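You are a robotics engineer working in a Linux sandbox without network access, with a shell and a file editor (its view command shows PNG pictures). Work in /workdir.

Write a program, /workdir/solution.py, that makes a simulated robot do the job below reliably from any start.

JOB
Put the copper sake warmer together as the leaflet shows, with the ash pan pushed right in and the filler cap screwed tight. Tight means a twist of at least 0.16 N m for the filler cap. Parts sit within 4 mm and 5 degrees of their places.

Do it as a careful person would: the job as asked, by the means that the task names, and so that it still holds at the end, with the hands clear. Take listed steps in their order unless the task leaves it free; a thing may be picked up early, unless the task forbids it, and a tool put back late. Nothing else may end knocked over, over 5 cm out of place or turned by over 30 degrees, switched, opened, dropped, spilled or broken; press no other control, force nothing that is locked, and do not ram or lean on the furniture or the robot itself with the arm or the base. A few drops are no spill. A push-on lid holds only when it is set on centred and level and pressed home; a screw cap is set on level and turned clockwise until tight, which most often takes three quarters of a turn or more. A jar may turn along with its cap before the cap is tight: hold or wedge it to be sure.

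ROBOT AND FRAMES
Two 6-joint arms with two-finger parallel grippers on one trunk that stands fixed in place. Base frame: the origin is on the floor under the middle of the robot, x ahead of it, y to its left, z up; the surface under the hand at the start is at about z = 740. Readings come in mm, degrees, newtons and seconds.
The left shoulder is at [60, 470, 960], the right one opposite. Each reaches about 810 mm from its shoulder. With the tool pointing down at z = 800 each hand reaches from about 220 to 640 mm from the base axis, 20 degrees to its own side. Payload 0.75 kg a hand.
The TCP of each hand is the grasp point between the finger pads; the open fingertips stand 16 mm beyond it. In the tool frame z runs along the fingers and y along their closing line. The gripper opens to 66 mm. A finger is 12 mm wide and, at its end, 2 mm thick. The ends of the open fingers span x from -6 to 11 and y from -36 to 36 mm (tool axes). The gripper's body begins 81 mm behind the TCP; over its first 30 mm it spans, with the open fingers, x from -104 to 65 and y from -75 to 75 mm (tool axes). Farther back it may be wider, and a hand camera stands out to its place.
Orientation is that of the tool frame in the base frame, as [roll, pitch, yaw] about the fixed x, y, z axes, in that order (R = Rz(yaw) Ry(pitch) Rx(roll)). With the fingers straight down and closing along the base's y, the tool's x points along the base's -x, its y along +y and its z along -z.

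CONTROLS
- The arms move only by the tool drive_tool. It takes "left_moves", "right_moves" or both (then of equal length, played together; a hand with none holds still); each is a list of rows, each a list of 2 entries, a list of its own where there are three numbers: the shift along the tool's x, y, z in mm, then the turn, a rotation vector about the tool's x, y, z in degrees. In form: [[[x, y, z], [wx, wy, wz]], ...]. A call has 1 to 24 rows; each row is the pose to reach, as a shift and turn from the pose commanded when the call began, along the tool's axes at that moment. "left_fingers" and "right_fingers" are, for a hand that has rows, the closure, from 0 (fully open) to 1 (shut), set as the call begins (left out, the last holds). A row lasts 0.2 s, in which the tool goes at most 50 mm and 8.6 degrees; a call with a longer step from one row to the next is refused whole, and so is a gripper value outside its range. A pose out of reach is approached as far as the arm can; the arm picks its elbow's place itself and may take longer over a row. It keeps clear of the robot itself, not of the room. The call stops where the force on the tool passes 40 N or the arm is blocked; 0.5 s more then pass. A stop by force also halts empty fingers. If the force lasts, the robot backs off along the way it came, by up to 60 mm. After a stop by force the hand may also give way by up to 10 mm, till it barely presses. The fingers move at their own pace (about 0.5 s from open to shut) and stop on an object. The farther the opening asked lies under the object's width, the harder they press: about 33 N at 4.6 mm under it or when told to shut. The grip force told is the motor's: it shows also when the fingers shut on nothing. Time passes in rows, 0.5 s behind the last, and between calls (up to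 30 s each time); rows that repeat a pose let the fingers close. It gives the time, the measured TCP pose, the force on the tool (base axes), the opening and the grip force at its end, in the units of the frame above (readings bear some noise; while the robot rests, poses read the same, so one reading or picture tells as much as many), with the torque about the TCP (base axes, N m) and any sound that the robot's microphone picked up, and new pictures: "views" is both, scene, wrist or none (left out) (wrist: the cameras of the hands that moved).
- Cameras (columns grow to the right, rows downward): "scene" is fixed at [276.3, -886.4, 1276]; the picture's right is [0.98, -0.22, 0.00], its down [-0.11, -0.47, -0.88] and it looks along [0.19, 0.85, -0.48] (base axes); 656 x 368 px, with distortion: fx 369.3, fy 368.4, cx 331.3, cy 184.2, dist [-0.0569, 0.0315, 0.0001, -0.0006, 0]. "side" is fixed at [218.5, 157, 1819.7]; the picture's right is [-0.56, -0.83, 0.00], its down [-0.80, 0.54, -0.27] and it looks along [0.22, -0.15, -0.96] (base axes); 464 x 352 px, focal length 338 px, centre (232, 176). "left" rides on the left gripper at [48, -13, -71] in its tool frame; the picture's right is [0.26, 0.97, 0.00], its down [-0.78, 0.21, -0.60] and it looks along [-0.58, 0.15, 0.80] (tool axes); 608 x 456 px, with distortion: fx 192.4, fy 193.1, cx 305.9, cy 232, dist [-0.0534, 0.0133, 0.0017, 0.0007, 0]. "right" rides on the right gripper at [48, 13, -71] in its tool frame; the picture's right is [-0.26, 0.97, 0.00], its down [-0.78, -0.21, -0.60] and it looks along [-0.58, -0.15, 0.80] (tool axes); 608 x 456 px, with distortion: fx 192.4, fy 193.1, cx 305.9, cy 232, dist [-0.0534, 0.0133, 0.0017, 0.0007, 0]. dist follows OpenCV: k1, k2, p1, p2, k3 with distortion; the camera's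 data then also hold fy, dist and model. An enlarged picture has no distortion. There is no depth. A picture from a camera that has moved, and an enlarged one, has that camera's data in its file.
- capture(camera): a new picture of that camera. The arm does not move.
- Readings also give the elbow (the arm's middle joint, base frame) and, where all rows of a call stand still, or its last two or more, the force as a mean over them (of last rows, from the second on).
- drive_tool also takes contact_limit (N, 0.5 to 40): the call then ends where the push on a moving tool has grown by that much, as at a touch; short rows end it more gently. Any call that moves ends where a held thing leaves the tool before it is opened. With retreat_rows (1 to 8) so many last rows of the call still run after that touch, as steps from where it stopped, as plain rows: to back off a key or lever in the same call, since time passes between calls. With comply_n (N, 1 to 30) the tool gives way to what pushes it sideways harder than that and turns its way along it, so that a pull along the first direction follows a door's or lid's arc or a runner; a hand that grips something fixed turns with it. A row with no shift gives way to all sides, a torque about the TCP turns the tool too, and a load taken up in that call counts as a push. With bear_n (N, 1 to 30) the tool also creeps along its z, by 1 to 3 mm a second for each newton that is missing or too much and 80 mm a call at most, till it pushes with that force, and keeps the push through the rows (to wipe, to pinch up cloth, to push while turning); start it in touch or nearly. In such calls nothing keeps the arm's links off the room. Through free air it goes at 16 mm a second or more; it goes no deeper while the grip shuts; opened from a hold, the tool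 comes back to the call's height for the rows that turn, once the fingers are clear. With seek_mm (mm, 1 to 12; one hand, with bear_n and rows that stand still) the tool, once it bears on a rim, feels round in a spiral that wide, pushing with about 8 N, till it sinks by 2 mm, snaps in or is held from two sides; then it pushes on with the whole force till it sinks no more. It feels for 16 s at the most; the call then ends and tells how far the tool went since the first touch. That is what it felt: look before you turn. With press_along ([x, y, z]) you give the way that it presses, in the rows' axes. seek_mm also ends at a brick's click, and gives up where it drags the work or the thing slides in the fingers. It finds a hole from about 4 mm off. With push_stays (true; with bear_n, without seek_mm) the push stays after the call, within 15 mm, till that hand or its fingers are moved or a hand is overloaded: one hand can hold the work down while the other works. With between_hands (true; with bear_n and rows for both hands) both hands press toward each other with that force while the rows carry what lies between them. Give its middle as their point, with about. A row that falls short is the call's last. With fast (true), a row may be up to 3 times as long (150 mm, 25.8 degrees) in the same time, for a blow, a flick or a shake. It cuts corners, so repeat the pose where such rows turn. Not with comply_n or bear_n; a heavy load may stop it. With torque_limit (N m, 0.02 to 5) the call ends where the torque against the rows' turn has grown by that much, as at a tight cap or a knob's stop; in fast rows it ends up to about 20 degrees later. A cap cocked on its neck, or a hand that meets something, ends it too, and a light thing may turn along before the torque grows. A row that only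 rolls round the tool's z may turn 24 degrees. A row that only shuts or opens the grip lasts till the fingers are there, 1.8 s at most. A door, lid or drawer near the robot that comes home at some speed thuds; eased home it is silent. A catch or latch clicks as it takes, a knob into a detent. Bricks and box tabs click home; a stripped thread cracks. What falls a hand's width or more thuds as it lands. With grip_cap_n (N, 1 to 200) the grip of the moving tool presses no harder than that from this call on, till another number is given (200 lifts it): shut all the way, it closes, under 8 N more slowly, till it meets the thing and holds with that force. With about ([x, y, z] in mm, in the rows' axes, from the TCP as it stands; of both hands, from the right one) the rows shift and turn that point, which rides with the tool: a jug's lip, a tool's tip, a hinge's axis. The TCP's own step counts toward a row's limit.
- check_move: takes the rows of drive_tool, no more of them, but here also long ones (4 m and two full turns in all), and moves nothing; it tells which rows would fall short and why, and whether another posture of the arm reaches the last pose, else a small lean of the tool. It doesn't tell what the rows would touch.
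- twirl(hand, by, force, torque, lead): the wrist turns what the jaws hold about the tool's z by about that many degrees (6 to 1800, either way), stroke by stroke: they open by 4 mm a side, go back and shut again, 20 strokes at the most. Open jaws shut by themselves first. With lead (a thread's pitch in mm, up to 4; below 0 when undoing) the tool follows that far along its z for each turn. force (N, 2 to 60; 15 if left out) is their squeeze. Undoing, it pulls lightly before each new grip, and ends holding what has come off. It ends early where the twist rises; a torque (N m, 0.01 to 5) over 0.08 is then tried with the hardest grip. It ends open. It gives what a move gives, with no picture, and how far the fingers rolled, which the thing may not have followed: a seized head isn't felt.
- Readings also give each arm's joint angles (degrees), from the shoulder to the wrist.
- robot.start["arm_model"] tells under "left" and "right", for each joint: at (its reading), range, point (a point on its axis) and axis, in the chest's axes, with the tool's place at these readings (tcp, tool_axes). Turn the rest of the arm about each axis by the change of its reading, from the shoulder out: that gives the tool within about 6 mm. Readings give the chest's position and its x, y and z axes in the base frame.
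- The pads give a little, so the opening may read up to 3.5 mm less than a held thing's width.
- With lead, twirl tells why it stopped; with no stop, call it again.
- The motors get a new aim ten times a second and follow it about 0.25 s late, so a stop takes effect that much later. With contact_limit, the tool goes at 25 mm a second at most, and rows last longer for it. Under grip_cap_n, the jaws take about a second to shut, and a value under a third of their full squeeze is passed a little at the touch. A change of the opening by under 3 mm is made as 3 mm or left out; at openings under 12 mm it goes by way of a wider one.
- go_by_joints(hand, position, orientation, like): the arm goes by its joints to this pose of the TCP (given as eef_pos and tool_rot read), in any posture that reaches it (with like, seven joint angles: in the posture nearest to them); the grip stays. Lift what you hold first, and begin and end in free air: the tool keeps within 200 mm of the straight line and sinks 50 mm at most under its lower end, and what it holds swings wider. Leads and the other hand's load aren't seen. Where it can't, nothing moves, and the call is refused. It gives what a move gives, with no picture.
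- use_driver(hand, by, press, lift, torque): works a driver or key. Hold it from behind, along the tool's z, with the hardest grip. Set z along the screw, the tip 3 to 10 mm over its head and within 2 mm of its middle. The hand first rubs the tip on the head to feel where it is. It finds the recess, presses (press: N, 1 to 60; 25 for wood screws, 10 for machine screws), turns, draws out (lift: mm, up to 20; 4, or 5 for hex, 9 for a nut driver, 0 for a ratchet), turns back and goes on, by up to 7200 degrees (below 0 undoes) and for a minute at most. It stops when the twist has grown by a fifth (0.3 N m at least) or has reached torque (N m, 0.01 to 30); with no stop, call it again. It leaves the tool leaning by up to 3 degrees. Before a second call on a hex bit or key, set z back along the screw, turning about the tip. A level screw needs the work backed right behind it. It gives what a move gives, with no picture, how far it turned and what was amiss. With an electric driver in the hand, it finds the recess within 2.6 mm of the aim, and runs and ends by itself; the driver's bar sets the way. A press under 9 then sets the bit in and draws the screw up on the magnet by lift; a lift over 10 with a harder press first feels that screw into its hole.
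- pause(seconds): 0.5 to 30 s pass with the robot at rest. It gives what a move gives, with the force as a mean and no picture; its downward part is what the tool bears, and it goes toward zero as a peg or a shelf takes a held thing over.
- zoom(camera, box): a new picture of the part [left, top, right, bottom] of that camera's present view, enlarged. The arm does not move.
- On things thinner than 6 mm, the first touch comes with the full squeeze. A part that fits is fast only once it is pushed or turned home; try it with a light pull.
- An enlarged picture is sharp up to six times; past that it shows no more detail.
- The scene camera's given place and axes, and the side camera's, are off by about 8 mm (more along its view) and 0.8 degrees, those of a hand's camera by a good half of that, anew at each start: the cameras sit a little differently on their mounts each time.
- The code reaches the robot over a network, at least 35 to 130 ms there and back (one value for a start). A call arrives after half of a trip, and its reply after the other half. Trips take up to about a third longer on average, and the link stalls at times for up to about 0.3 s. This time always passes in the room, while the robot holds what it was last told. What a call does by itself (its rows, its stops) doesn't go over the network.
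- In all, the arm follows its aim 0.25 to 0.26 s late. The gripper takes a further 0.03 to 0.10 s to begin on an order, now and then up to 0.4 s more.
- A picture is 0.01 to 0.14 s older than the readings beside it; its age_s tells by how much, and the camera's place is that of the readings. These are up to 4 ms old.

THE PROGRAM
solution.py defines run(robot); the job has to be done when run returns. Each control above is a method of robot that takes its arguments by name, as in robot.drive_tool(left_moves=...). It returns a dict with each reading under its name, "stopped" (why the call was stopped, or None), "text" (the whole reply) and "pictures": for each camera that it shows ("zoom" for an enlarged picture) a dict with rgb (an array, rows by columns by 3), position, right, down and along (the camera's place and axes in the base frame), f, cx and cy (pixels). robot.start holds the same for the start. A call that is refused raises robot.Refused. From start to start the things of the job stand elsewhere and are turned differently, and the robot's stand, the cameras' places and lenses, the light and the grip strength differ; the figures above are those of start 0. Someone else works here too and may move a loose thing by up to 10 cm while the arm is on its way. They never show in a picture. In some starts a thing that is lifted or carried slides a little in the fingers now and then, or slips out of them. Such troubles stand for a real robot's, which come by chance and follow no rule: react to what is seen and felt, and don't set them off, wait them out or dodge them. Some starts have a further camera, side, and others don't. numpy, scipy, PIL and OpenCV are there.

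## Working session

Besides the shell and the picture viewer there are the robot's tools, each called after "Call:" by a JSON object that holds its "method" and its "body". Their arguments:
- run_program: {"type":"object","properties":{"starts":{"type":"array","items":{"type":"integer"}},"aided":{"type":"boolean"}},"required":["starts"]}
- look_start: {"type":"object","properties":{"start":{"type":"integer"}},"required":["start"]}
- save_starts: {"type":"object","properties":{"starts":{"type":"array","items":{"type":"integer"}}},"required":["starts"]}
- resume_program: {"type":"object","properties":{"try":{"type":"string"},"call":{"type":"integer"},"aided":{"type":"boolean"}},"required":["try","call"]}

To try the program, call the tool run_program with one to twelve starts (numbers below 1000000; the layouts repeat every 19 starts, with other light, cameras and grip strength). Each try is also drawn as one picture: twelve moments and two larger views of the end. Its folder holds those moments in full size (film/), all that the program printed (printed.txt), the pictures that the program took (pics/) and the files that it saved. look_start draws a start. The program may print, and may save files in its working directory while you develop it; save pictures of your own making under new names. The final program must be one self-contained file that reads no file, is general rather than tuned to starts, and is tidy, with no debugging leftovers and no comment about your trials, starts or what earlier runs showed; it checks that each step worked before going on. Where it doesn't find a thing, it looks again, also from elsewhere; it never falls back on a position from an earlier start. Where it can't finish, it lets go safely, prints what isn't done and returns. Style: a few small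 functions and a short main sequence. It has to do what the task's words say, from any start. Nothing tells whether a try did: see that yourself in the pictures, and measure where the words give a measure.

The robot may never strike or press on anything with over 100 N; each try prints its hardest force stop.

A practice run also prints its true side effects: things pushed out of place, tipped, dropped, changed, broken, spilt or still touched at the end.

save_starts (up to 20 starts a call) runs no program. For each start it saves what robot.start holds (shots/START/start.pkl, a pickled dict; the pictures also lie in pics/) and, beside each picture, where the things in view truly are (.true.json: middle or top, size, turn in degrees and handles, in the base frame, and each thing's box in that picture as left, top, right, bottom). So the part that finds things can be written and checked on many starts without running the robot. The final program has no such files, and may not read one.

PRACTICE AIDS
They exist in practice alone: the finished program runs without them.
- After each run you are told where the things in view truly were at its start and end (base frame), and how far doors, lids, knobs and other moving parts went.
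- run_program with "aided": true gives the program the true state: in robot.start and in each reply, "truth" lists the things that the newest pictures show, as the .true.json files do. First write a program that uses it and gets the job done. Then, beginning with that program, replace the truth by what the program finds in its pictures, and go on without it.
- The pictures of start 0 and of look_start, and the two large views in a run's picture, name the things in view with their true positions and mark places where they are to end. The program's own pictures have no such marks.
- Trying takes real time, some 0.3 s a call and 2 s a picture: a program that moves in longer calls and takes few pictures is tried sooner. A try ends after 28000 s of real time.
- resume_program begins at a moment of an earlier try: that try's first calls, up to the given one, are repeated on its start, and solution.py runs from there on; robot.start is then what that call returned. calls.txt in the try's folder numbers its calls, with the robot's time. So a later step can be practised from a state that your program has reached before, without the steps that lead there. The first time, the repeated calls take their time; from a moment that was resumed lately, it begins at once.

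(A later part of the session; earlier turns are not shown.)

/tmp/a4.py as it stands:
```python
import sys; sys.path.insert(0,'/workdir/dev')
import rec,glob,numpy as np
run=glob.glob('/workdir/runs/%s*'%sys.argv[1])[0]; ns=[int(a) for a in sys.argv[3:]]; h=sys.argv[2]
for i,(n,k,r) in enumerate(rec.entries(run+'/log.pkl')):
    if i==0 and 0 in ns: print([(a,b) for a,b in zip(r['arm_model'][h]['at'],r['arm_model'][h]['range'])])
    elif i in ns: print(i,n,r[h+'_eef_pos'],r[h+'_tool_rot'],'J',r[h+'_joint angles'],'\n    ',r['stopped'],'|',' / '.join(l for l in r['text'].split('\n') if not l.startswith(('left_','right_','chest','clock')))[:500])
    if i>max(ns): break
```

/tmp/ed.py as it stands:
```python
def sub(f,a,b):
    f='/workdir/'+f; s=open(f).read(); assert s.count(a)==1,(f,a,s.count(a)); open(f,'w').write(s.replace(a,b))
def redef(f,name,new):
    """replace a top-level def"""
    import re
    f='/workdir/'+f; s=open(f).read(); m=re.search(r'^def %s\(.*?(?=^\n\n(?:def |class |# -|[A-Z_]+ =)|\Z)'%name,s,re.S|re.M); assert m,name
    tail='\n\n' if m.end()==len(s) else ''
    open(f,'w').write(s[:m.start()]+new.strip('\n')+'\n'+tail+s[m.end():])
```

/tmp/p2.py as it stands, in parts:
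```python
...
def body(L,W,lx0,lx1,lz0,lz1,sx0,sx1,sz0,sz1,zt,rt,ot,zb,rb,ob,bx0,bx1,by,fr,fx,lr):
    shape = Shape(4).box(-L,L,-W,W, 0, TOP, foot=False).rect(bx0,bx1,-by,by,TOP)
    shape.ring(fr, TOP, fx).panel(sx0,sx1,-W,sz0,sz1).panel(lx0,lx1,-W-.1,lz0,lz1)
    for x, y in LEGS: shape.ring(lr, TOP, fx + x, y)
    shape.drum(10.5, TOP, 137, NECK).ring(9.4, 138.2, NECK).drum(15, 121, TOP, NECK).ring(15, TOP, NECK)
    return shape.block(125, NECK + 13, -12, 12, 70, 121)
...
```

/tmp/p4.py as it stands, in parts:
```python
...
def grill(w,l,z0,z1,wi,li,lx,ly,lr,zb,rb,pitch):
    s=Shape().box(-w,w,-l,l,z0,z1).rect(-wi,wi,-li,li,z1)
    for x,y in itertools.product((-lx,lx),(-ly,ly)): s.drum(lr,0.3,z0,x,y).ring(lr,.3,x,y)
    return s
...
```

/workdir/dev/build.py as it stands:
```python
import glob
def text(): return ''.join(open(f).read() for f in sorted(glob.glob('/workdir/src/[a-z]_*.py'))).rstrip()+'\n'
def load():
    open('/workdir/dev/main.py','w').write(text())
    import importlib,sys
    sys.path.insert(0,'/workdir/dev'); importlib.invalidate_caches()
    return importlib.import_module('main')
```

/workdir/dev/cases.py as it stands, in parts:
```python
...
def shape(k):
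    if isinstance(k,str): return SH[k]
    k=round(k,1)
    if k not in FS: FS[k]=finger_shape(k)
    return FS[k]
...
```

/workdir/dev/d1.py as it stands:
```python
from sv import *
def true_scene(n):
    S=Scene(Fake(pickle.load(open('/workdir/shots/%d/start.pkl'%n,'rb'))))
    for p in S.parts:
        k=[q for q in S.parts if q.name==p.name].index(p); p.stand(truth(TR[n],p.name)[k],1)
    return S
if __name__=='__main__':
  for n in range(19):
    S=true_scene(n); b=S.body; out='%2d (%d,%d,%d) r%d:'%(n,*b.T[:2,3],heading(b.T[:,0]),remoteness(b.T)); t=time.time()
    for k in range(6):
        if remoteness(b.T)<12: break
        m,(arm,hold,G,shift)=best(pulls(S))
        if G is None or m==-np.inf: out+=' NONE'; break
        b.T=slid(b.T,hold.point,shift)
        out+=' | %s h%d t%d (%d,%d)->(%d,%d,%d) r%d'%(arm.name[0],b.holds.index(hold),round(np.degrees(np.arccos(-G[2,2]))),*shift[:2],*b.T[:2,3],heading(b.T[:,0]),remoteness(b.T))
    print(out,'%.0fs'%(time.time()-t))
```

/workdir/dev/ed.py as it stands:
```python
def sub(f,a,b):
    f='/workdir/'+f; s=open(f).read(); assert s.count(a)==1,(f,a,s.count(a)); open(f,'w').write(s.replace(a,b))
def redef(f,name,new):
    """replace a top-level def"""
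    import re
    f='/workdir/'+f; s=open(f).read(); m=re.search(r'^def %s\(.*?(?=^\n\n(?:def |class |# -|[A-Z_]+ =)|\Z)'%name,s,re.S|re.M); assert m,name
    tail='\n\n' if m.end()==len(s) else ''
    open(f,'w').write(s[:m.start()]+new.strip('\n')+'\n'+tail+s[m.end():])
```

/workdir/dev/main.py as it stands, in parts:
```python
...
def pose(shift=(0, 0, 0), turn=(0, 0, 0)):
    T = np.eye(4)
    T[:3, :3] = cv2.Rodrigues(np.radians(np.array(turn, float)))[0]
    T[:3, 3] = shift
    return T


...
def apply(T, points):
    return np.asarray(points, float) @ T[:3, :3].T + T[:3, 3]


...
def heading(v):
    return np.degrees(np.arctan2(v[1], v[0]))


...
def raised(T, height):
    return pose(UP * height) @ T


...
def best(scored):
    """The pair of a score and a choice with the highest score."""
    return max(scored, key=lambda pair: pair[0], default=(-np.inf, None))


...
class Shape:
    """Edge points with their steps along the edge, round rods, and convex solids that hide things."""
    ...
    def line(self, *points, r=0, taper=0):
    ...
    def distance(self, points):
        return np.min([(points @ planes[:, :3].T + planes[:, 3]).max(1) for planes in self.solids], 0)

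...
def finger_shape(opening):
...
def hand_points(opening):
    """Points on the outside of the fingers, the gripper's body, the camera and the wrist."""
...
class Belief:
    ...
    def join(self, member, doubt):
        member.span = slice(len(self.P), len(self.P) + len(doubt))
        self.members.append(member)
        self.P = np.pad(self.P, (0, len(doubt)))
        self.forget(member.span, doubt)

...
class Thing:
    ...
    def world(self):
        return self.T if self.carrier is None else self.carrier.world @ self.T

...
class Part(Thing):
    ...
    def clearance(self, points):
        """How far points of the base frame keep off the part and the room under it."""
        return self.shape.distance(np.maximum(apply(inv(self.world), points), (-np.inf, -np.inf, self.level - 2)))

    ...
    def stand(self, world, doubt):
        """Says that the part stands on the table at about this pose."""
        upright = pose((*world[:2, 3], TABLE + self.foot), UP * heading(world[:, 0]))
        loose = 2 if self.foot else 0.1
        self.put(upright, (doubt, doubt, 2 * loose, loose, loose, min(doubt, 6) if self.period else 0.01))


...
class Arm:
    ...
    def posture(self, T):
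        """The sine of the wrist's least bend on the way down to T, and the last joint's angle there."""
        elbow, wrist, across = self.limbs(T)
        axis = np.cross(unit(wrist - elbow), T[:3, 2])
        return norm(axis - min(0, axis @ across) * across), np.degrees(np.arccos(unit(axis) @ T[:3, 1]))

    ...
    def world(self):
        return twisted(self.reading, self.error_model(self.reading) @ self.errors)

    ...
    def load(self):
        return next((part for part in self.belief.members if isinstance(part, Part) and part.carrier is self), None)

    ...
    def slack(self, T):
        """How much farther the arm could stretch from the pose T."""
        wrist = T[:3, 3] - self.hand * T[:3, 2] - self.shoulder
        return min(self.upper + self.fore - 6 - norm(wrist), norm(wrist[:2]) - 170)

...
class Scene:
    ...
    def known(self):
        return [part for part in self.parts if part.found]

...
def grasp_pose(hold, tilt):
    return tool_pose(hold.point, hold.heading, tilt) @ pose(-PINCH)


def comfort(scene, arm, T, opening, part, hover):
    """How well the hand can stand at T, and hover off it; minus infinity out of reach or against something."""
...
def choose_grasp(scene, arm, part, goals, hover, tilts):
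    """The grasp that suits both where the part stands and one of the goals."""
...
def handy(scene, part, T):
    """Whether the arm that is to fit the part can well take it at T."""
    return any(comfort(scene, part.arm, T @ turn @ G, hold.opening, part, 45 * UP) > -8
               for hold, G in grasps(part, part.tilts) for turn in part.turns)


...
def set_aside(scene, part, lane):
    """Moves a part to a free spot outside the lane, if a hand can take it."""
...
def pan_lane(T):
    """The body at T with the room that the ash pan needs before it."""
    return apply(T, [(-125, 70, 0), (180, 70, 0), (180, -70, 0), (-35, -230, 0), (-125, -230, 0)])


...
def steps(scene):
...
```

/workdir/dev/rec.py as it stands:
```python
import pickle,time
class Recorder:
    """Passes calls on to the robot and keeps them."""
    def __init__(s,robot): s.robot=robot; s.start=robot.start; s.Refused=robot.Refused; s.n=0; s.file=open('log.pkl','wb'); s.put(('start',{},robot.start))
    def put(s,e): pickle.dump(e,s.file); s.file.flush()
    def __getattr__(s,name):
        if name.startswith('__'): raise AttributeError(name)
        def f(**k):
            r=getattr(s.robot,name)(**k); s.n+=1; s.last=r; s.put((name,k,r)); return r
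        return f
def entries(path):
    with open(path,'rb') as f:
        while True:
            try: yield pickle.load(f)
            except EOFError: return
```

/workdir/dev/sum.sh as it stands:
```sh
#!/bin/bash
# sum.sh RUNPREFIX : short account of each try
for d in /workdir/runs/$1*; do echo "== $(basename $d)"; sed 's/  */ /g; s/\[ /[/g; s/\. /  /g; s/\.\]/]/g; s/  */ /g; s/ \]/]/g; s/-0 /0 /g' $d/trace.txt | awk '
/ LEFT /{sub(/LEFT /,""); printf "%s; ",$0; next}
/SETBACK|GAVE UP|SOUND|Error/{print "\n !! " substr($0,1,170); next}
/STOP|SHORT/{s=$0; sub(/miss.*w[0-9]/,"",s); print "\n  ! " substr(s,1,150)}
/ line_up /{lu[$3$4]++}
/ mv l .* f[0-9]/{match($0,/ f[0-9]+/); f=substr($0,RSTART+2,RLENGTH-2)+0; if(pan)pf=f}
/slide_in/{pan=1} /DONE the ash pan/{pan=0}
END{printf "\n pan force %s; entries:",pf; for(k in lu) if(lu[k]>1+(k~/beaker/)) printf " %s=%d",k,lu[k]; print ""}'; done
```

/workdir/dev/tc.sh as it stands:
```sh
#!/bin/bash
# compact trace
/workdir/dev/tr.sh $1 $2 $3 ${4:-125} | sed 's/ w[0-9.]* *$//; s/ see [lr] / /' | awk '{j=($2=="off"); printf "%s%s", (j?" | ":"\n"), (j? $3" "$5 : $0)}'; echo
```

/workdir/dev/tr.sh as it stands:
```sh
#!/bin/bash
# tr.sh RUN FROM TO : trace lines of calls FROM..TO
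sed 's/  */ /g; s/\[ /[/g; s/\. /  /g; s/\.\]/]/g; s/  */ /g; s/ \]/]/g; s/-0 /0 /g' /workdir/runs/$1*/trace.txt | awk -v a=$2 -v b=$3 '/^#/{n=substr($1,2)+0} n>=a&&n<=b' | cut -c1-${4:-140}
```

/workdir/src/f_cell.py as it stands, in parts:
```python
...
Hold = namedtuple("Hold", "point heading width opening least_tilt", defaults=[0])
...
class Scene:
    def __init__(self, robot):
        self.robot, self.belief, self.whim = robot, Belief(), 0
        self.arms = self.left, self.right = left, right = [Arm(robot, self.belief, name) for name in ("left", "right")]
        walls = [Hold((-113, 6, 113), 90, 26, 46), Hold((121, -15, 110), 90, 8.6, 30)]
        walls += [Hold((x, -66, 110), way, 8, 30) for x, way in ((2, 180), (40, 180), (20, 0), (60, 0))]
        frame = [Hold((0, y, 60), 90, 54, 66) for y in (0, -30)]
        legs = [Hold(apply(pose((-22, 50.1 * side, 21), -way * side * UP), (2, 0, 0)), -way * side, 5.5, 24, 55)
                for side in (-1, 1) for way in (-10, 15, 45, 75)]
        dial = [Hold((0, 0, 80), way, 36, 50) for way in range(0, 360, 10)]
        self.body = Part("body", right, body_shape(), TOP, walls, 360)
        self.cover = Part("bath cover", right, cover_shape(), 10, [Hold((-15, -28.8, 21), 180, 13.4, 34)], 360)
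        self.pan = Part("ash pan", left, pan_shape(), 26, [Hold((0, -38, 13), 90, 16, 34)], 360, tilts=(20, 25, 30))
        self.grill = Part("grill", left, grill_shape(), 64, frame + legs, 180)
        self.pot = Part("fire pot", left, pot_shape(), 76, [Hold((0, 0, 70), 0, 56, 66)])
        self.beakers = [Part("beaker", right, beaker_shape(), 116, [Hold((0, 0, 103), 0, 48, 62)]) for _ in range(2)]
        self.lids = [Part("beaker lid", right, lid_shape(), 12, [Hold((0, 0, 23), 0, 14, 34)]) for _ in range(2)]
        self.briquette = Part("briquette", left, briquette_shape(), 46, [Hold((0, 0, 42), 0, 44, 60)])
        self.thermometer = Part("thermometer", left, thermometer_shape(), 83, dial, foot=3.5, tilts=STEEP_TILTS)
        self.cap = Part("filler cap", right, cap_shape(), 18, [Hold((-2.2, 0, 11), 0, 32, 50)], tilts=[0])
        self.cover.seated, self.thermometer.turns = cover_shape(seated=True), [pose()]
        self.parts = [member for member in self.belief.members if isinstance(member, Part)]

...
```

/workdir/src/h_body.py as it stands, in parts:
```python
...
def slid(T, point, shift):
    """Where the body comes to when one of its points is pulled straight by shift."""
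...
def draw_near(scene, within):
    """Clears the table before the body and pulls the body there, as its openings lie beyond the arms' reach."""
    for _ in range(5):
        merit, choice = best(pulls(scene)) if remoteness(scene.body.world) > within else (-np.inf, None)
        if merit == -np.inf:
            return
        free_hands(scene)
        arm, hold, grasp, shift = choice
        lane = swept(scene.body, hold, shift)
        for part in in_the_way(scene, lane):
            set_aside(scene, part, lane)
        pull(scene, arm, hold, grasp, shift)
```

```bash
cd /workdir && dev/sum.sh 047_start1[67] | grep -v '^$' | cut -c1-420; cat dev/sv.py dev/dbg.py | head -60; cat /tmp/leg.py; ls runs/047_start16
```

```text
== 047_start16
  ! #143 mv l [-2 0 -31] 4.3 STOP at 40 N (the readings are from after the stop); the commanded pose is now the measured one 
 !! #143 SETBACK the left arm does not get through
#273 ash pan [0.2 0.1 -0.6 0.4 -0.9 -0]; #321 fire pot [-0.8 -0.2 -0.3 -0.1 0.2 0]; #356 briquette [0.4 -0.2 0.3 0.5 0.1 0]; 
 !! #356 SETBACK the grill is out of reach
 !! #359 SETBACK the grill is out of reach
 !! #359 SETBACK the grill is out of reach
 !! #359 SETBACK the grill is out of reach
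 !! #359 GAVE UP the grill the grill is out of reach
 pan force 8; entries: firepot=2
== 047_start17
#223 ash pan [-0.2 -1.1 0.3 0.3 -0.3 0]; #263 fire pot [-0.7 -0.7 0.1 -0.1 0.1 0]; #293 briquette [0.4 -0.1 -0.3 0.7 0.1 -0]; 
 !! #293 SETBACK the grill is out of reach
 !! #296 SETBACK the grill is out of reach
 !! #296 SETBACK the grill is out of reach
 !! #296 SETBACK the grill is out of reach
 !! #296 GAVE UP the grill the grill is out of reach
 pan force 9; entries:
from dbg import *
from rec import entries
from mont import mont
import glob,time
TR=pickle.load(open('/workdir/truth19.pkl','rb'))
def load(run,count=99):
    es=entries(run+'/log.pkl'); S=Scene(Fake(next(es)[2])); views=[]
    for name,k,r in es:
        if name=='drive_tool':
            for a in (S.left,S.right):
                if a.name+'_moves' in k: a.note(r)
        elif name=='zoom':
            a=getattr(S,k['camera']); views.append(View(r['pictures']['zoom'],a))
            if len(views)>=count: break
    return S,views,TR[int(run.split('start')[-1])%19]
def truth(tr,name): return [tpose(t) for t in tr if KEY[t['name']]==name]
import pickle,numpy as np,cv2
import build; M=build.load()
from main import *
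np.set_printoptions(precision=2,suppress=True,linewidth=220)
KEY={'copper warmer body':'body','ash pan':'ash pan','iron fire pot':'fire pot','charcoal briquette':'briquette','snack grill':'grill','bath cover':'bath cover','tin beaker':'beaker','beaker lid':'beaker lid','sake thermometer':'thermometer','filler cap':'filler cap'}
def tpose(t):
    T=pose([*t['centre'][:2],t['foot_top_z'][0]],[0,0,t['yaw']])
    return T@pose([-27.5,0,0]) if KEY[t['name']]=='body' else T
class Fake:
    def __init__(s,start): s.start=start
def overlay(S,view,things,k=1,gain=.6,text=''):
    im=(255*(view.rgb[:,:,::-1]/255.)**gain).astype(np.uint8); im=cv2.resize(im,None,fx=k,fy=k,interpolation=cv2.INTER_CUBIC)
    for th in things:
        th,T,col=th if isinstance(th,tuple) else (th,inv(view.arm.camera.world)@th.world,(0,255,0))
        E=visible(view,th.shape,T,S.screens(view.arm,th))
        for u in (view.pixels(apply(T,E[:,:3]))+.5)*k-.5: cv2.circle(im,tuple((u*16).round().astype(int)),10,col,-1,cv2.LINE_AA,4)
    cv2.putText(im,text,(4,im.shape[0]-8),0,.55,(0,255,255),1,cv2.LINE_AA)
    return im
def undistorted(p,f=None):
    K=np.array([[p['f'],0,p['cx']],[0,p['fy'],p['cy']],[0,0,1]]); K2=K.copy(); K2[1,1]=p['f']
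    return dict(p,rgb=cv2.undistort(p['rgb'],K,np.array(p['dist']),None,K2))
import sys; sys.path.insert(0,'/workdir/dev')
import build; M=build.load(); globals().update(vars(M))
fr=Shape(0.5).box(-27,27,-56,56,54,64).edges[:,:3]
for z,deep in ((31,0),(26,0),(26,3),(22,3),(22,4),(19,3)):
  for tilt in (50,55,60):
    out=[]
    for way in (-15,15,45,75):
        h=-way
        p=np.array([-22,50.1,z])+deep*np.array([np.cos(np.radians(h)),np.sin(np.radians(h)),0])
        G=grasp_pose(Hold(p,h,5.5,24),tilt)
        out.append(min(finger_shape(o).distance(apply(inv(G),fr)).min() for o in (24,15,5)))
    print(z,deep,tilt,np.round(out,1),'table %.0f'%apply(G,hand_points(24))[:,2].min())
calls.txt
cases.pkl
ck_1.pkl
ck_2.pkl
ck_3.pkl
ck_4.pkl
ck_5.pkl
film
film.png
log.pkl
ov
pics
printed.txt
solution.py
trace.txt
```

```bash
cd /workdir/dev && cat > plan.py <<'EOF'
"""top view of a scene"""
from d1 import *
def draw(S,extra=(),text=''):
    k=0.8; im=np.full((int(650*k),int(1200*k),3),255,np.uint8)
    P=lambda p:np.c_[(600-np.atleast_2d(p)[:,1])*k,(830-np.atleast_2d(p)[:,0])*k].astype(np.int32)
    for x in range(200,801,100): cv2.line(im,tuple(P((x,600))[0]),tuple(P((x,-600))[0]),(230,230,230)); cv2.putText(im,str(x),tuple(P((x,600))[0]),0,.4,(0,0,0))
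    for y in range(-500,501,100): cv2.line(im,tuple(P((180,y))[0]),tuple(P((830,y))[0]),(230,230,230)); cv2.putText(im,str(y),tuple(P((815,y))[0]),0,.4,(0,0,0))
    for p in S.parts:
        cv2.polylines(im,[cv2.convexHull(P(p.corners))],True,(0,0,200) if p.name=='grill' else (0,0,0),1); cv2.putText(im,p.name[:5],tuple(P(p.world[:3,3])[0]),0,.4,(200,0,0))
    for pts in extra:
        for u in P(pts): cv2.circle(im,tuple(u),1,(0,150,0),-1)
    cv2.putText(im,text,(10,im.shape[0]-10),0,.6,(0,0,0))
    return im
if __name__=='__main__':
    import sys
    ims=[]
    for r in sys.argv[1:]:
        S,_=pickle.load(open('/workdir/runs/'+r,'rb')); ims.append(draw(S,text=r)); print(r,S.grill.world[:3,3],heading(S.grill.world[:,0]))
    cv2.imwrite('/tmp/plan.png',np.vstack(ims))
EOF
python3 plan.py 047_start16/ck_5.pkl 047_start17/ck_5.pkl
```

```text
047_start16/ck_5.pkl [649.95 170.81 739.97] 173.08166516246385
047_start17/ck_5.pkl [638.61 248.94 740.03] 166.1106860199783
```

View /tmp/plan.png

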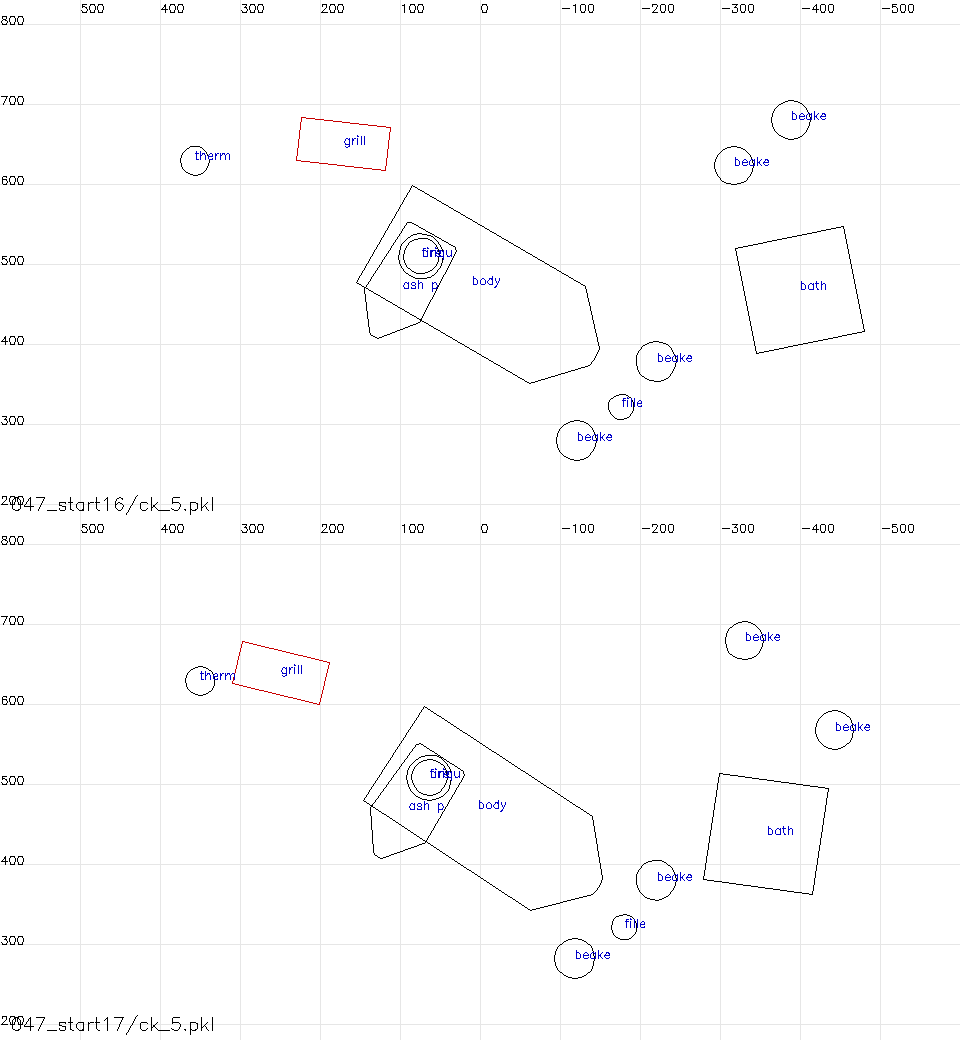

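```bash
cd /workdir/dev && cat > /tmp/leg2.py <<'EOF'
import sys; sys.path.insert(0,'/workdir/dev')
from d1 import *
fr=Shape(0.5).box(-27,27,-56,56,54,64).edges[:,:3]
ways=range(-50,140,15)
print(list(ways))
for z,deep in ((21,2),(15,2)):
  for tilt in (40,45,50,55,60,65):
    out=[]
    for way in ways:
        h=-way
        p=np.array([-22,50.1,z])+deep*np.array([np.cos(np.radians(h)),np.sin(np.radians(h)),0])
        G=grasp_pose(Hold(p,h,5.5,24),tilt)
        out.append(min(finger_shape(o).distance(apply(inv(G),fr)).min() for o in (24,15,5)))
    print(z,deep,tilt,np.round(out,0),'table %.0f'%apply(G,hand_points(24))[:,2].min())
for r in ('047_start16','047_start17'):
    S,_=pickle.load(open('/workdir/runs/%s/ck_5.pkl'%r,'rb')); a=S.left; g=S.grill; print(r,a.upper,a.fore,a.hand,a.shoulder)
    for turn in g.turns:
      for side in (-1,1):
        for way in ways:
          o=[]
          for tilt in (45,55,65):
            H=Hold(apply(pose((-22, 50.1 * side, 21), -way * side * UP), (2, 0, 0)), -way * side, 5.5, 24, 55)
            T=g.world@turn@grasp_pose(H,tilt); back=T@pose(-35*UP)
            pts=np.vstack([apply(p,hand_points(24)) for p in (T,back)])
            room,who=min((x.clearance(pts).min(),x.name) for x in S.known() if x is not g)
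            o.append((min(a.slack(T),a.slack(back),a.slack(raised(T,45)))-8,*a.posture(T),room,who[:3]))
          if max(x[0] for x in o)>0: print(' leg',T[:2,3].round(0),'way',way,'hd %.0f'%(heading(T[:,1])-90),' | '.join('sl%.0f b%.2f as%.0f r%.0f %s'%x for x in o))
EOF
python3 /tmp/leg2.py; python3 -c "
import pickle; s=pickle.load(open('/workdir/shots/0/start.pkl','rb')); print(s['arm_model']['left']['range'])"
```

```text
[-50, -35, -20, -5, 10, 25, 40, 55, 70, 85, 100, 115, 130]
21 2 40 [-11.  -7.  -6.  -2.   0.   1.   1.   1.   1.  -0.  -5.  -7.  -7.] table 14
21 2 45 [-11.  -7.  -5.   1.   2.   2.   3.   3.   2.   2.  -2.  -6.  -7.] table 14
21 2 50 [-12.  -7.  -2.   3.   5.   4.   4.   4.   4.   5.   1.  -5.  -7.] table 14
21 2 55 [-11.  -6.   0.   6.   8.   7.   6.   6.   7.   7.   3.  -2.  -7.] table 12
21 2 60 [-11.  -4.   3.   9.  10.  10.   9.   9.   9.  10.   6.  -0.  -6.] table 4
21 2 65 [-10.  -1.   5.  11.  13.  12.  12.  12.  12.  13.   9.   3.  -4.] table -5
15 2 40 [-13.  -7.  -6.  -0.   1.   2.   2.   3.   2.   2.  -3.  -7.  -9.] table 8
15 2 45 [-13.  -7.  -3.   3.   5.   4.   4.   4.   4.   4.   0.  -6.  -8.] table 8
15 2 50 [-13.  -6.  -0.   6.   8.   7.   7.   7.   7.   8.   3.  -3.  -7.] table 8
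15 2 55 [-13.  -4.   2.   9.  11.  10.  10.  10.  10.  11.   6.  -0.  -6.] table 6
15 2 60 [-10.  -3.   5.  12.  14.  14.  13.  13.  13.  14.   9.   3.  -4.] table -2
15 2 65 [-10.   1.   8.  15.  17.  17.  16.  16.  16.  17.  12.   5.  -1.] table -11
047_start16 305.8103170267478 300.0897865639549 199.7259622582903 [ 60.1 469.9 960. ]
 leg [676. 225.] way 115 hd -72 sl6 b0.83 as84 r-2 the | sl14 b0.81 as98 r-2 the | sl17 b0.84 as110 r-2 the
 leg [674. 224.] way 130 hd -57 sl36 b0.61 as79 r-2 the | sl50 b0.60 as103 r-2 the | sl57 b0.66 as123 r-2 the
 leg [618. 130.] way -50 hd -57 sl58 b0.45 as76 r-2 bod | sl74 b0.45 as111 r5 bod | sl84 b0.51 as136 r10 bod
 leg [617. 128.] way -35 hd -42 sl72 b0.23 as54 r-2 bod | sl92 b0.20 as133 r-2 bod | sl104 b0.22 as159 r-2 bod
 leg [616. 127.] way -20 hd -27 sl74 b0.16 as32 r-2 bod | sl95 b0.09 as154 r-2 bod | sl107 b0.10 as170 r-2 bod
 leg [615. 125.] way -5 hd -12 sl64 b0.37 as71 r-2 bod | sl82 b0.36 as116 r-2 bod | sl93 b0.41 as143 r-2 bod
 leg [615. 123.] way 10 hd 3 sl43 b0.60 as82 r-2 bod | sl57 b0.59 as106 r-2 bod | sl64 b0.66 as125 r-2 bod
 leg [615. 122.] way 25 hd 18 sl13 b0.81 as86 r-2 bod | sl21 b0.80 as101 r-2 bod | sl24 b0.83 as113 r-2 bod
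 leg [629. 218.] way -50 hd 43 sl8 b0.93 as98 r-2 bod | sl9 b0.94 as106 r-2 bod | sl6 b0.96 as111 r-2 bod
 leg [628. 220.] way -35 hd 28 sl44 b0.77 as96 r-2 bod | sl51 b0.79 as110 r-2 bod | sl53 b0.84 as122 r-2 bod
 leg [627. 222.] way -20 hd 13 sl75 b0.57 as93 r-2 bod | sl88 b0.61 as117 r-2 bod | sl94 b0.69 as133 r-2 bod
 leg [627. 223.] way -5 hd -2 sl97 b0.35 as89 r7 bod | sl115 b0.39 as129 r-0 bod | sl124 b0.45 as150 r0 bod
 leg [627. 225.] way 10 hd -17 sl109 b0.11 as77 r32 the | sl129 b0.12 as160 r30 bod | sl140 b0.14 as170 r30 bod
 leg [628. 227.] way 25 hd -32 sl108 b0.14 as81 r17 the | sl127 b0.17 as153 r18 the | sl139 b0.19 as167 r18 the
 leg [629. 228.] way 40 hd -47 sl94 b0.38 as90 r-2 the | sl111 b0.43 as127 r-2 the | sl121 b0.50 as147 r-2 the
 leg [631. 229.] way 55 hd -62 sl70 b0.61 as94 r3 the | sl82 b0.64 as115 r-2 the | sl88 b0.72 as131 r-2 the
 leg [633. 230.] way 70 hd -77 sl39 b0.80 as97 r-2 the | sl45 b0.82 as110 r-2 the | sl46 b0.87 as120 r-2 the
 leg [634. 230.] way 85 hd -92 sl2 b0.95 as98 r-2 the | sl2 b0.96 as104 r-2 the | sl-1 b0.98 as109 r-2 the
047_start17 305.8022563683924 300.02028264769035 199.72375922758914 [ 60.2 470.2 960. ]
 leg [671. 299.] way 115 hd -79 sl5 b0.92 as94 r-2 the | sl8 b0.92 as103 r-2 the | sl6 b0.94 as110 r-2 the
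 leg [669. 299.] way 130 hd -64 sl40 b0.75 as92 r-2 the | sl49 b0.76 as108 r-2 the | sl52 b0.81 as121 r-2 the
 leg [642. 191.] way 130 hd 36 sl-3 b0.92 as90 r-2 bod | sl0 b0.92 as99 r-2 bod | sl-0 b0.94 as107 r-2 bod
 leg [602. 212.] way -50 hd -64 sl90 b0.58 as99 r5 the | sl102 b0.63 as121 r-2 the | sl108 b0.72 as136 r-2 the
 leg [601. 211.] way -35 hd -49 sl114 b0.36 as98 r19 the | sl131 b0.43 as134 r20 the | sl140 b0.49 as151 r19 the
 leg [599. 210.] way -20 hd -34 sl127 b0.13 as104 r39 the | sl146 b0.16 as160 r40 the | sl158 b0.18 as170 r40 the
 leg [599. 208.] way -5 hd -19 sl127 b0.11 as105 r18 bod | sl147 b0.14 as162 r20 bod | sl158 b0.16 as171 r19 bod
 leg [598. 206.] way 10 hd -4 sl115 b0.35 as98 r-2 bod | sl132 b0.41 as135 r-2 bod | sl141 b0.47 as153 r-2 bod
 leg [598. 204.] way 25 hd 11 sl92 b0.57 as99 r-2 bod | sl104 b0.62 as122 r-2 bod | sl110 b0.70 as137 r-2 bod
 leg [599. 202.] way 40 hd 26 sl61 b0.76 as101 r-2 bod | sl67 b0.79 as115 r-2 bod | sl69 b0.85 as126 r-2 bod
 leg [600. 201.] way 55 hd 41 sl25 b0.91 as103 r-2 bod | sl25 b0.93 as111 r-2 bod | sl22 b0.96 as117 r-2 bod
 leg [624. 299.] way -50 hd 36 sl72 b0.75 as104 r14 the | sl78 b0.79 as118 r12 bod | sl79 b0.85 as129 r3 bod
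 leg [623. 300.] way -35 hd 21 sl103 b0.56 as103 r12 the | sl115 b0.63 as125 r14 the | sl121 b0.71 as140 r14 the
 leg [622. 302.] way -20 hd 6 sl127 b0.35 as104 r7 the | sl144 b0.42 as138 r10 the | sl153 b0.48 as154 r11 the
 leg [622. 304.] way -5 hd -9 sl140 b0.12 as120 r-2 the | sl159 b0.15 as163 r3 the | sl170 b0.17 as171 r5 the
 leg [623. 306.] way 10 hd -24 sl140 b0.12 as120 r-2 the | sl159 b0.15 as163 r-2 the | sl170 b0.17 as171 r-2 the
 leg [624. 307.] way 25 hd -39 sl127 b0.35 as104 r-2 the | sl144 b0.42 as138 r-2 the | sl153 b0.48 as154 r-2 the
 leg [625. 309.] way 40 hd -54 sl103 b0.56 as103 r-2 the | sl115 b0.63 as125 r-2 the | sl121 b0.71 as140 r-2 the
 leg [627. 309.] way 55 hd -69 sl72 b0.75 as104 r-2 the | sl78 b0.79 as118 r-2 the | sl79 b0.85 as129 r-2 the
 leg [629. 310.] way 70 hd -84 sl36 b0.90 as106 r-2 the | sl35 b0.93 as114 r-2 the | sl32 b0.96 as120 r-2 the
[[-175.0, 175.0], [-104.0, 70.0], [0.0, 0.0], [2.0, 178.0], [-175.0, 175.0], [-105.0, 126.0], [-175.0, 175.0]]
```

```bash
cd /workdir/dev && cat > _e.py <<'EOF'
from ed import *
sub('src/f_cell.py','''        legs = [Hold(apply(pose((-22, 50.1 * side, 21), -way * side * UP), (2, 0, 0)), -way * side, 5.5, 24, 55)
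                for side in (-1, 1) for way in (-10, 15, 45, 75)]''','''        legs = [Hold(apply(pose((-22, 50.1 * side, 19), -way * side * UP), (2, 0, 0)), -way * side, 5.5, 24, 50)
                for side in (-1, 1) for way in range(-5, 90, 10)]''')
sub('src/h_body.py','''            set_aside(scene, part, lane)
        pull(''','''            set_aside(scene, part, lane)
        if grill.carrier is None and not handy(scene, grill, grill.world):
            set_aside(scene, grill, lane)  # the body would bar the low hand that has to take it by a leg
        pull(''')
sub('src/h_body.py','''reach."""
    for _ in range(5):''','''reach."""
    grill = scene.grill
    for _ in range(5):''')
EOF
python3 _e.py; cat > d2.py <<'EOF'
from d1 import *
import sys
def true(n):
    S=true_scene(n)
    for p in S.parts: p.found=True
    return S
def feas(S,log):
    def seat(scene,part,host,place,depth,corner=0*UP):
        arm,tilts=part.arm,part.tilts
        goals=[host.world@place@t for t in part.turns]; hover=host.world[:3,:3]@((depth+25)*UP-45*corner) if np.isscalar(depth) else depth
        e,c=choose_grasp(S,arm,part,goals,hover,tilts)
        if e==-np.inf and not part.foot:
            log.append('ASIDE'); M.set_aside(S,part,pan_lane(S.body.world)); e,c=choose_grasp(S,arm,part,goals,hover,tilts)
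        log.append('%s:%s'%(part.name[:2],'NONE' if e==-np.inf else '%.0f/t%.0f'%(-e,np.degrees(np.arccos(-c[1][2,2])))))
        part.put(host.world@place,[1]*6,host)
    M.seat=seat
    M.slide_in=lambda S:seat(S,S.pan,S.body,pose((FIRE_HOLE,-47.4,12.6)),S.body.world[:3,:3]@[0,-120,60])
    def st(S):
        S.thermometer.T=pose(S.thermometer.T[:3,3],UP*S.tyaw); seat(S,S.thermometer,S.cover,pose((*PROBE_HOLE,-59.7)),69.7)
    M.stand_thermometer=st
    M.screw_on=lambda S:seat(S,S.cap,S.body,pose((NECK,0,127)),11)
    for k,(n,f) in enumerate(M.steps(S)):
        if k: f()
def fake_moves(S):
    log=[]
    def pick_up(scene,arm,part,goals,hover,tilts=TILTS):
        e,(part.hold,G)=choose_grasp(scene,arm,part,goals,hover,tilts); part.carrier=arm; part.T=inv(G); log.append(arm.name[0]+part.name[:2]+'%d'%round(np.degrees(np.arccos(-G[2,2])))+'(%.0f)'%-e)
    def put_down(scene,part,goals):
        arm=part.carrier
        part.stand(best((comfort(scene, arm, g @ inv(part.T), part.hold.opening, part, 25*UP), g) for g in goals)[1],1)
    def pull(scene,arm,hold,grasp,shift):
        S.body.T=slid(S.body.T,hold.point,shift); log.append('%s%d'%(arm.name[0].upper(),S.body.holds.index(hold)))
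    M.pick_up=pick_up; M.put_down=put_down; M.pull=pull
    return log
def plan(S,tag):
    S.tyaw=getattr(S,'tyaw',-90); log=fake_moves(S); t=time.time(); feas(S,log); print(tag,'(%d,%d,%d)'%(*S.body.T[:2,3],heading(S.body.T[:,0])),' '.join(log),'%.0fs'%(time.time()-t),flush=True); return log
if __name__=='__main__':
  for n in map(int,sys.argv[1:] or range(19)): plan(true(n),n)
EOF
(python3 d2.py 0 1 2 3 4 5 6 7 8 9 > /tmp/d2a.txt & python3 d2.py 10 11 12 13 14 15 16 17 18 > /tmp/d2b.txt; wait); cat /tmp/d2a.txt /tmp/d2b.txt | sed 's/\/t/\//g'
```

```text
0 (464,11,-107) las5(6) lgr15(3) rbe10(1) rbe15(1) rfi15(8) R3 as:9/25 fi:4/20 br:3/15 gr:1/15 ba:4/15 be:4/30 be:2/20 be:5/25 be:2/15 th:7/35 fi:6/0 11s
1 (473,25,-119) las5(6) rbe10(1) rfi15(7) R1 as:9/25 fi:4/20 br:3/15 gr:7/35 ba:4/15 be:4/30 be:2/20 be:5/30 be:2/15 th:6/25 fi:5/0 6s
2 (465,5,-109) las5(6) rbe10(2) rbe10(1) lbr10(1) rfi15(7) lgr50(8) R3 as:9/25 fi:4/20 br:4/15 gr:2/15 ba:5/15 be:4/30 be:2/20 be:5/25 be:2/15 th:7/35 fi:6/0 12s
3 (470,24,-104) las0(6) lbe15(2) rbe15(1) rfi30(10) lgr50(9) L0 R1 rba15(2) L0 as:10/25 fi:4/15 br:3/15 gr:2/15 ba:3/15 be:4/35 be:2/25 be:5/30 be:2/15 th:8/30 fi:5/0 14s
4 (477,17,-119) las5(6) rbe15(1) rfi5(7) lgr50(8) R3 as:9/25 fi:5/20 br:4/20 gr:2/15 ba:5/15 be:4/30 be:2/20 be:5/30 be:2/15 th:6/30 fi:5/0 9s
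5 (467,16,-115) las5(6) rbe15(0) rbe10(1) rbe10(2) rfi20(8) R1 as:9/25 fi:4/20 br:3/20 gr:5/20 ba:4/15 be:4/30 be:2/20 be:5/25 be:3/15 th:7/30 fi:5/0 9s
6 (475,29,-110) las5(6) rbe10(1) lbr10(1) rfi15(6) R3 as:9/25 fi:4/20 br:3/15 gr:5/35 ba:5/20 be:5/35 be:2/20 be:5/30 be:3/15 th:6/30 fi:6/0 7s
7 (468,7,-120) las5(6) rbe10(1) rbe15(1) rfi30(10) R1 lgr50(8) L0 as:9/25 fi:5/20 br:4/20 gr:2/15 ba:4/15 be:4/30 be:1/15 be:5/20 be:2/15 th:6/30 fi:5/0 12s
8 (453,7,-117) las15(5) lgr40(8) rfi10(6) R2 as:7/20 fi:5/20 br:3/15 gr:2/15 ba:4/15 be:3/25 be:1/15 be:3/20 be:2/15 th:6/30 fi:12/0 8s
9 (475,32,-108) las5(6) rbe10(1) rbe15(1) rfi20(9) R3 as:9/25 fi:4/15 br:3/15 ASIDE lgr50(9) gr:2/15 ba:5/20 be:6/35 be:2/25 be:5/30 be:2/15 th:7/30 fi:6/0 11s
10 (467,25,-106) rba15(3) las5(6) lbe15(2) rbe15(1) rfi25(8) L5 rba10(1) L0 as:9/25 fi:4/15 br:3/15 gr:4/15 ba:3/15 be:6/40 be:2/20 be:5/30 be:2/15 th:7/30 fi:5/0 10s
11 (462,3,-114) las10(6) rbe15(1) rbe15(1) rfi15(7) R3 as:9/20 fi:4/20 br:4/20 ASIDE lgr50(9) gr:1/15 ba:4/15 be:4/30 be:1/15 be:4/20 be:2/15 th:7/30 fi:8/0 34s
12 (481,22,-119) las5(6) rbe10(1) rfi5(7) lgr50(8) R1 as:9/25 fi:5/20 br:4/20 gr:2/15 ba:5/20 be:4/35 be:2/20 be:5/30 be:2/15 th:6/30 fi:5/0 9s
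13 (459,27,-104) las5(6) lbe15(1) rbe10(1) rfi35(10) L5 as:10/25 fi:4/15 br:3/15 ASIDE lgr50(8) gr:1/15 ba:4/15 be:4/30 be:3/35 be:5/25 be:3/15 th:7/30 fi:5/0 11s
14 (475,28,-111) las5(6) rbe10(1) rbe15(1) rfi15(7) R3 as:9/25 fi:4/20 br:3/15 gr:8/40 ba:5/20 be:5/30 be:3/30 be:5/30 be:2/15 th:6/30 fi:6/0 7s
15 (465,26,-115) las5(6) rbe15(1) rfi5(7) lgr50(9) R3 as:10/25 fi:4/20 br:3/15 gr:2/15 ba:5/15 be:5/40 be:2/20 be:5/25 be:2/15 th:6/25 fi:6/0 9s
16 (471,2,-116) las5(6) rbe15(1) rbe10(1) rfi15(6) lgr50(8) R1 as:9/25 fi:5/20 br:3/20 gr:2/15 ba:4/15 be:4/30 be:2/25 be:4/20 be:2/15 th:7/30 fi:7/0 10s
17 (475,28,-111) las5(6) rbe10(1) rbe15(1) rfi15(7) lgr50(8) R3 as:9/25 fi:4/20 br:3/15 gr:1/15 ba:5/15 be:5/35 be:2/20 be:5/30 be:2/15 th:6/30 fi:6/0 10s
18 (474,33,-107) las5(6) rbe10(1) rbe10(1) rfi15(6) R3 as:10/25 fi:4/15 br:4/20 gr:8/35 ba:5/20 be:5/35 be:2/25 be:5/30 be:3/15 th:7/30 fi:6/0 7s
```

```bash
cd /workdir && dev/tc.sh 047_start16 125 150 150; python3 /tmp/a4.py 047_start16 left 143 | cut -c1-700
```

```text
#125 mv r [-109 45 1] miss [4.2 -11.1 -1.3 -0.9 0.1 -2.6] F [8 -4 -6] w8.8 f10 
#126 mv r [-113 56 1] miss [-10.6 9.8 -1.4 0.2 -0.5 -0.7] F [-4 -16 -7] w10.8 f10 
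#127 mv r [0 0 0] miss [-0.3 0.3 -0.1 0.4 -0.4 -1.4] F [-7 -9 -6]
#128 grip 30 -> 29.7
#129 mv r [-13 7 42] miss [2.4 -0.9 -0.5 -0.7 -0.3 1.2] F [1 2 -6]
#130 mv r [0 0 80] miss [0.9 0.5 0.5 0 -0.2 -0] F [1 3 -5]
#131 mv r [5 102 39] miss [-1 -0.3 -0.5 -0.4 -0.1 0.2] F [-12 -18 -8]
#132 body 0.77 n584 [5.4 22.1 -0.3 -0.1 0 -9.5]
#132 set_aside ash pan
#133 mv r [-41 -245 15] miss [-1.4 -1.2 -1 0.7 0.1 -0.1] F [8 8 2]
#134 mv r [-40 -244 16] miss [1.5 1.7 0.2 0.8 -0.2 -0.1] F [4 1 -2]
#134 take left ash pan tilt0 hd90
#135 grip 34 -> 34.3
#136 mv l [56 -146 -74] miss [-0.2 0.4 -1.8 0.8 0.4 -0] F [-7 3 -1]
#137 mv l [0 0 -143] miss [-1.2 1.9 0.6 0.2 0.3 -0.3] F [1 -1 5]
#138 ash pan 0.76 n306 [-0.2 0.4 0.3 0.1 -0.1 -0]
#139 mv l [1 -2 -40] miss [1.5 -0.8 0 0.2 0 0.2] F [1 -1 4]
#140 ash pan 0.89 n147 [0 -0.3 0.4 0 0 0]
#141 mv l [-3 1 0] miss [0.6 0.3 -0.1 -0.3 -0.2 -0.1] F [8 -4 -5]
#142 ash pan 0.88 n153 [0.1 0 0.2 0 0 0.1]
#143 mv l [-2 0 -31] miss [0.1 1.1 3 -0.2 -0.1 0.4] F [-4 1 2] w34.3 STOP at 40 N (the readings are from after the stop); the commanded pose is now th
#143 SETBACK the left arm does not get through
#143 recover
#144 mv l [0 0 0] miss [0 -0.1 0.1 0 0 0] F [-2 1 1]
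#145 grip 50.3 -> 50.4
#146 mv l [0 1 45] miss [0 0 -1 -0.1 0.1 -0.3] F [-1 -1 -7]
#146 draw_near
#146 draw_near
#146 set_aside ash pan
#146 take left ash pan tilt0 hd90
#147 grip 34 -> 34.3
#148 mv l [0 0 168] miss [-0.6 0.6 0 0 0 0.1] F [1 -1 -6]
#149 mv l [-1 -3 0] miss [0.1 0.4 -1.2 0.1 0.2 0.3] F [-7 4 -3]
#150 mv l [0 0 -144] miss [-1.8 1.6 0.7 0.3 0.4 -0.2] F [0 0 4]
143 drive_tool [358.0, 324.3, 767.3] [-179.1, 1.3, 133.5] J [25.3, 21.3, 0.0, 125.5, 2.3, 32.4, -23.2] 
     stopped in row 6 (left hand): the force on the tool passed its limit at 40 N (the readings are from after the stop); the commanded pose is now the measured one | left joints allow a turn about the tool's z of: [150.0, -200.0] / stops so far: 1, the hardest at 40 N / stopped in row 6 (left hand): the force on the tool passed its limit at 40 N (the readings are from after the stop); the commanded pose is now the measured one
```

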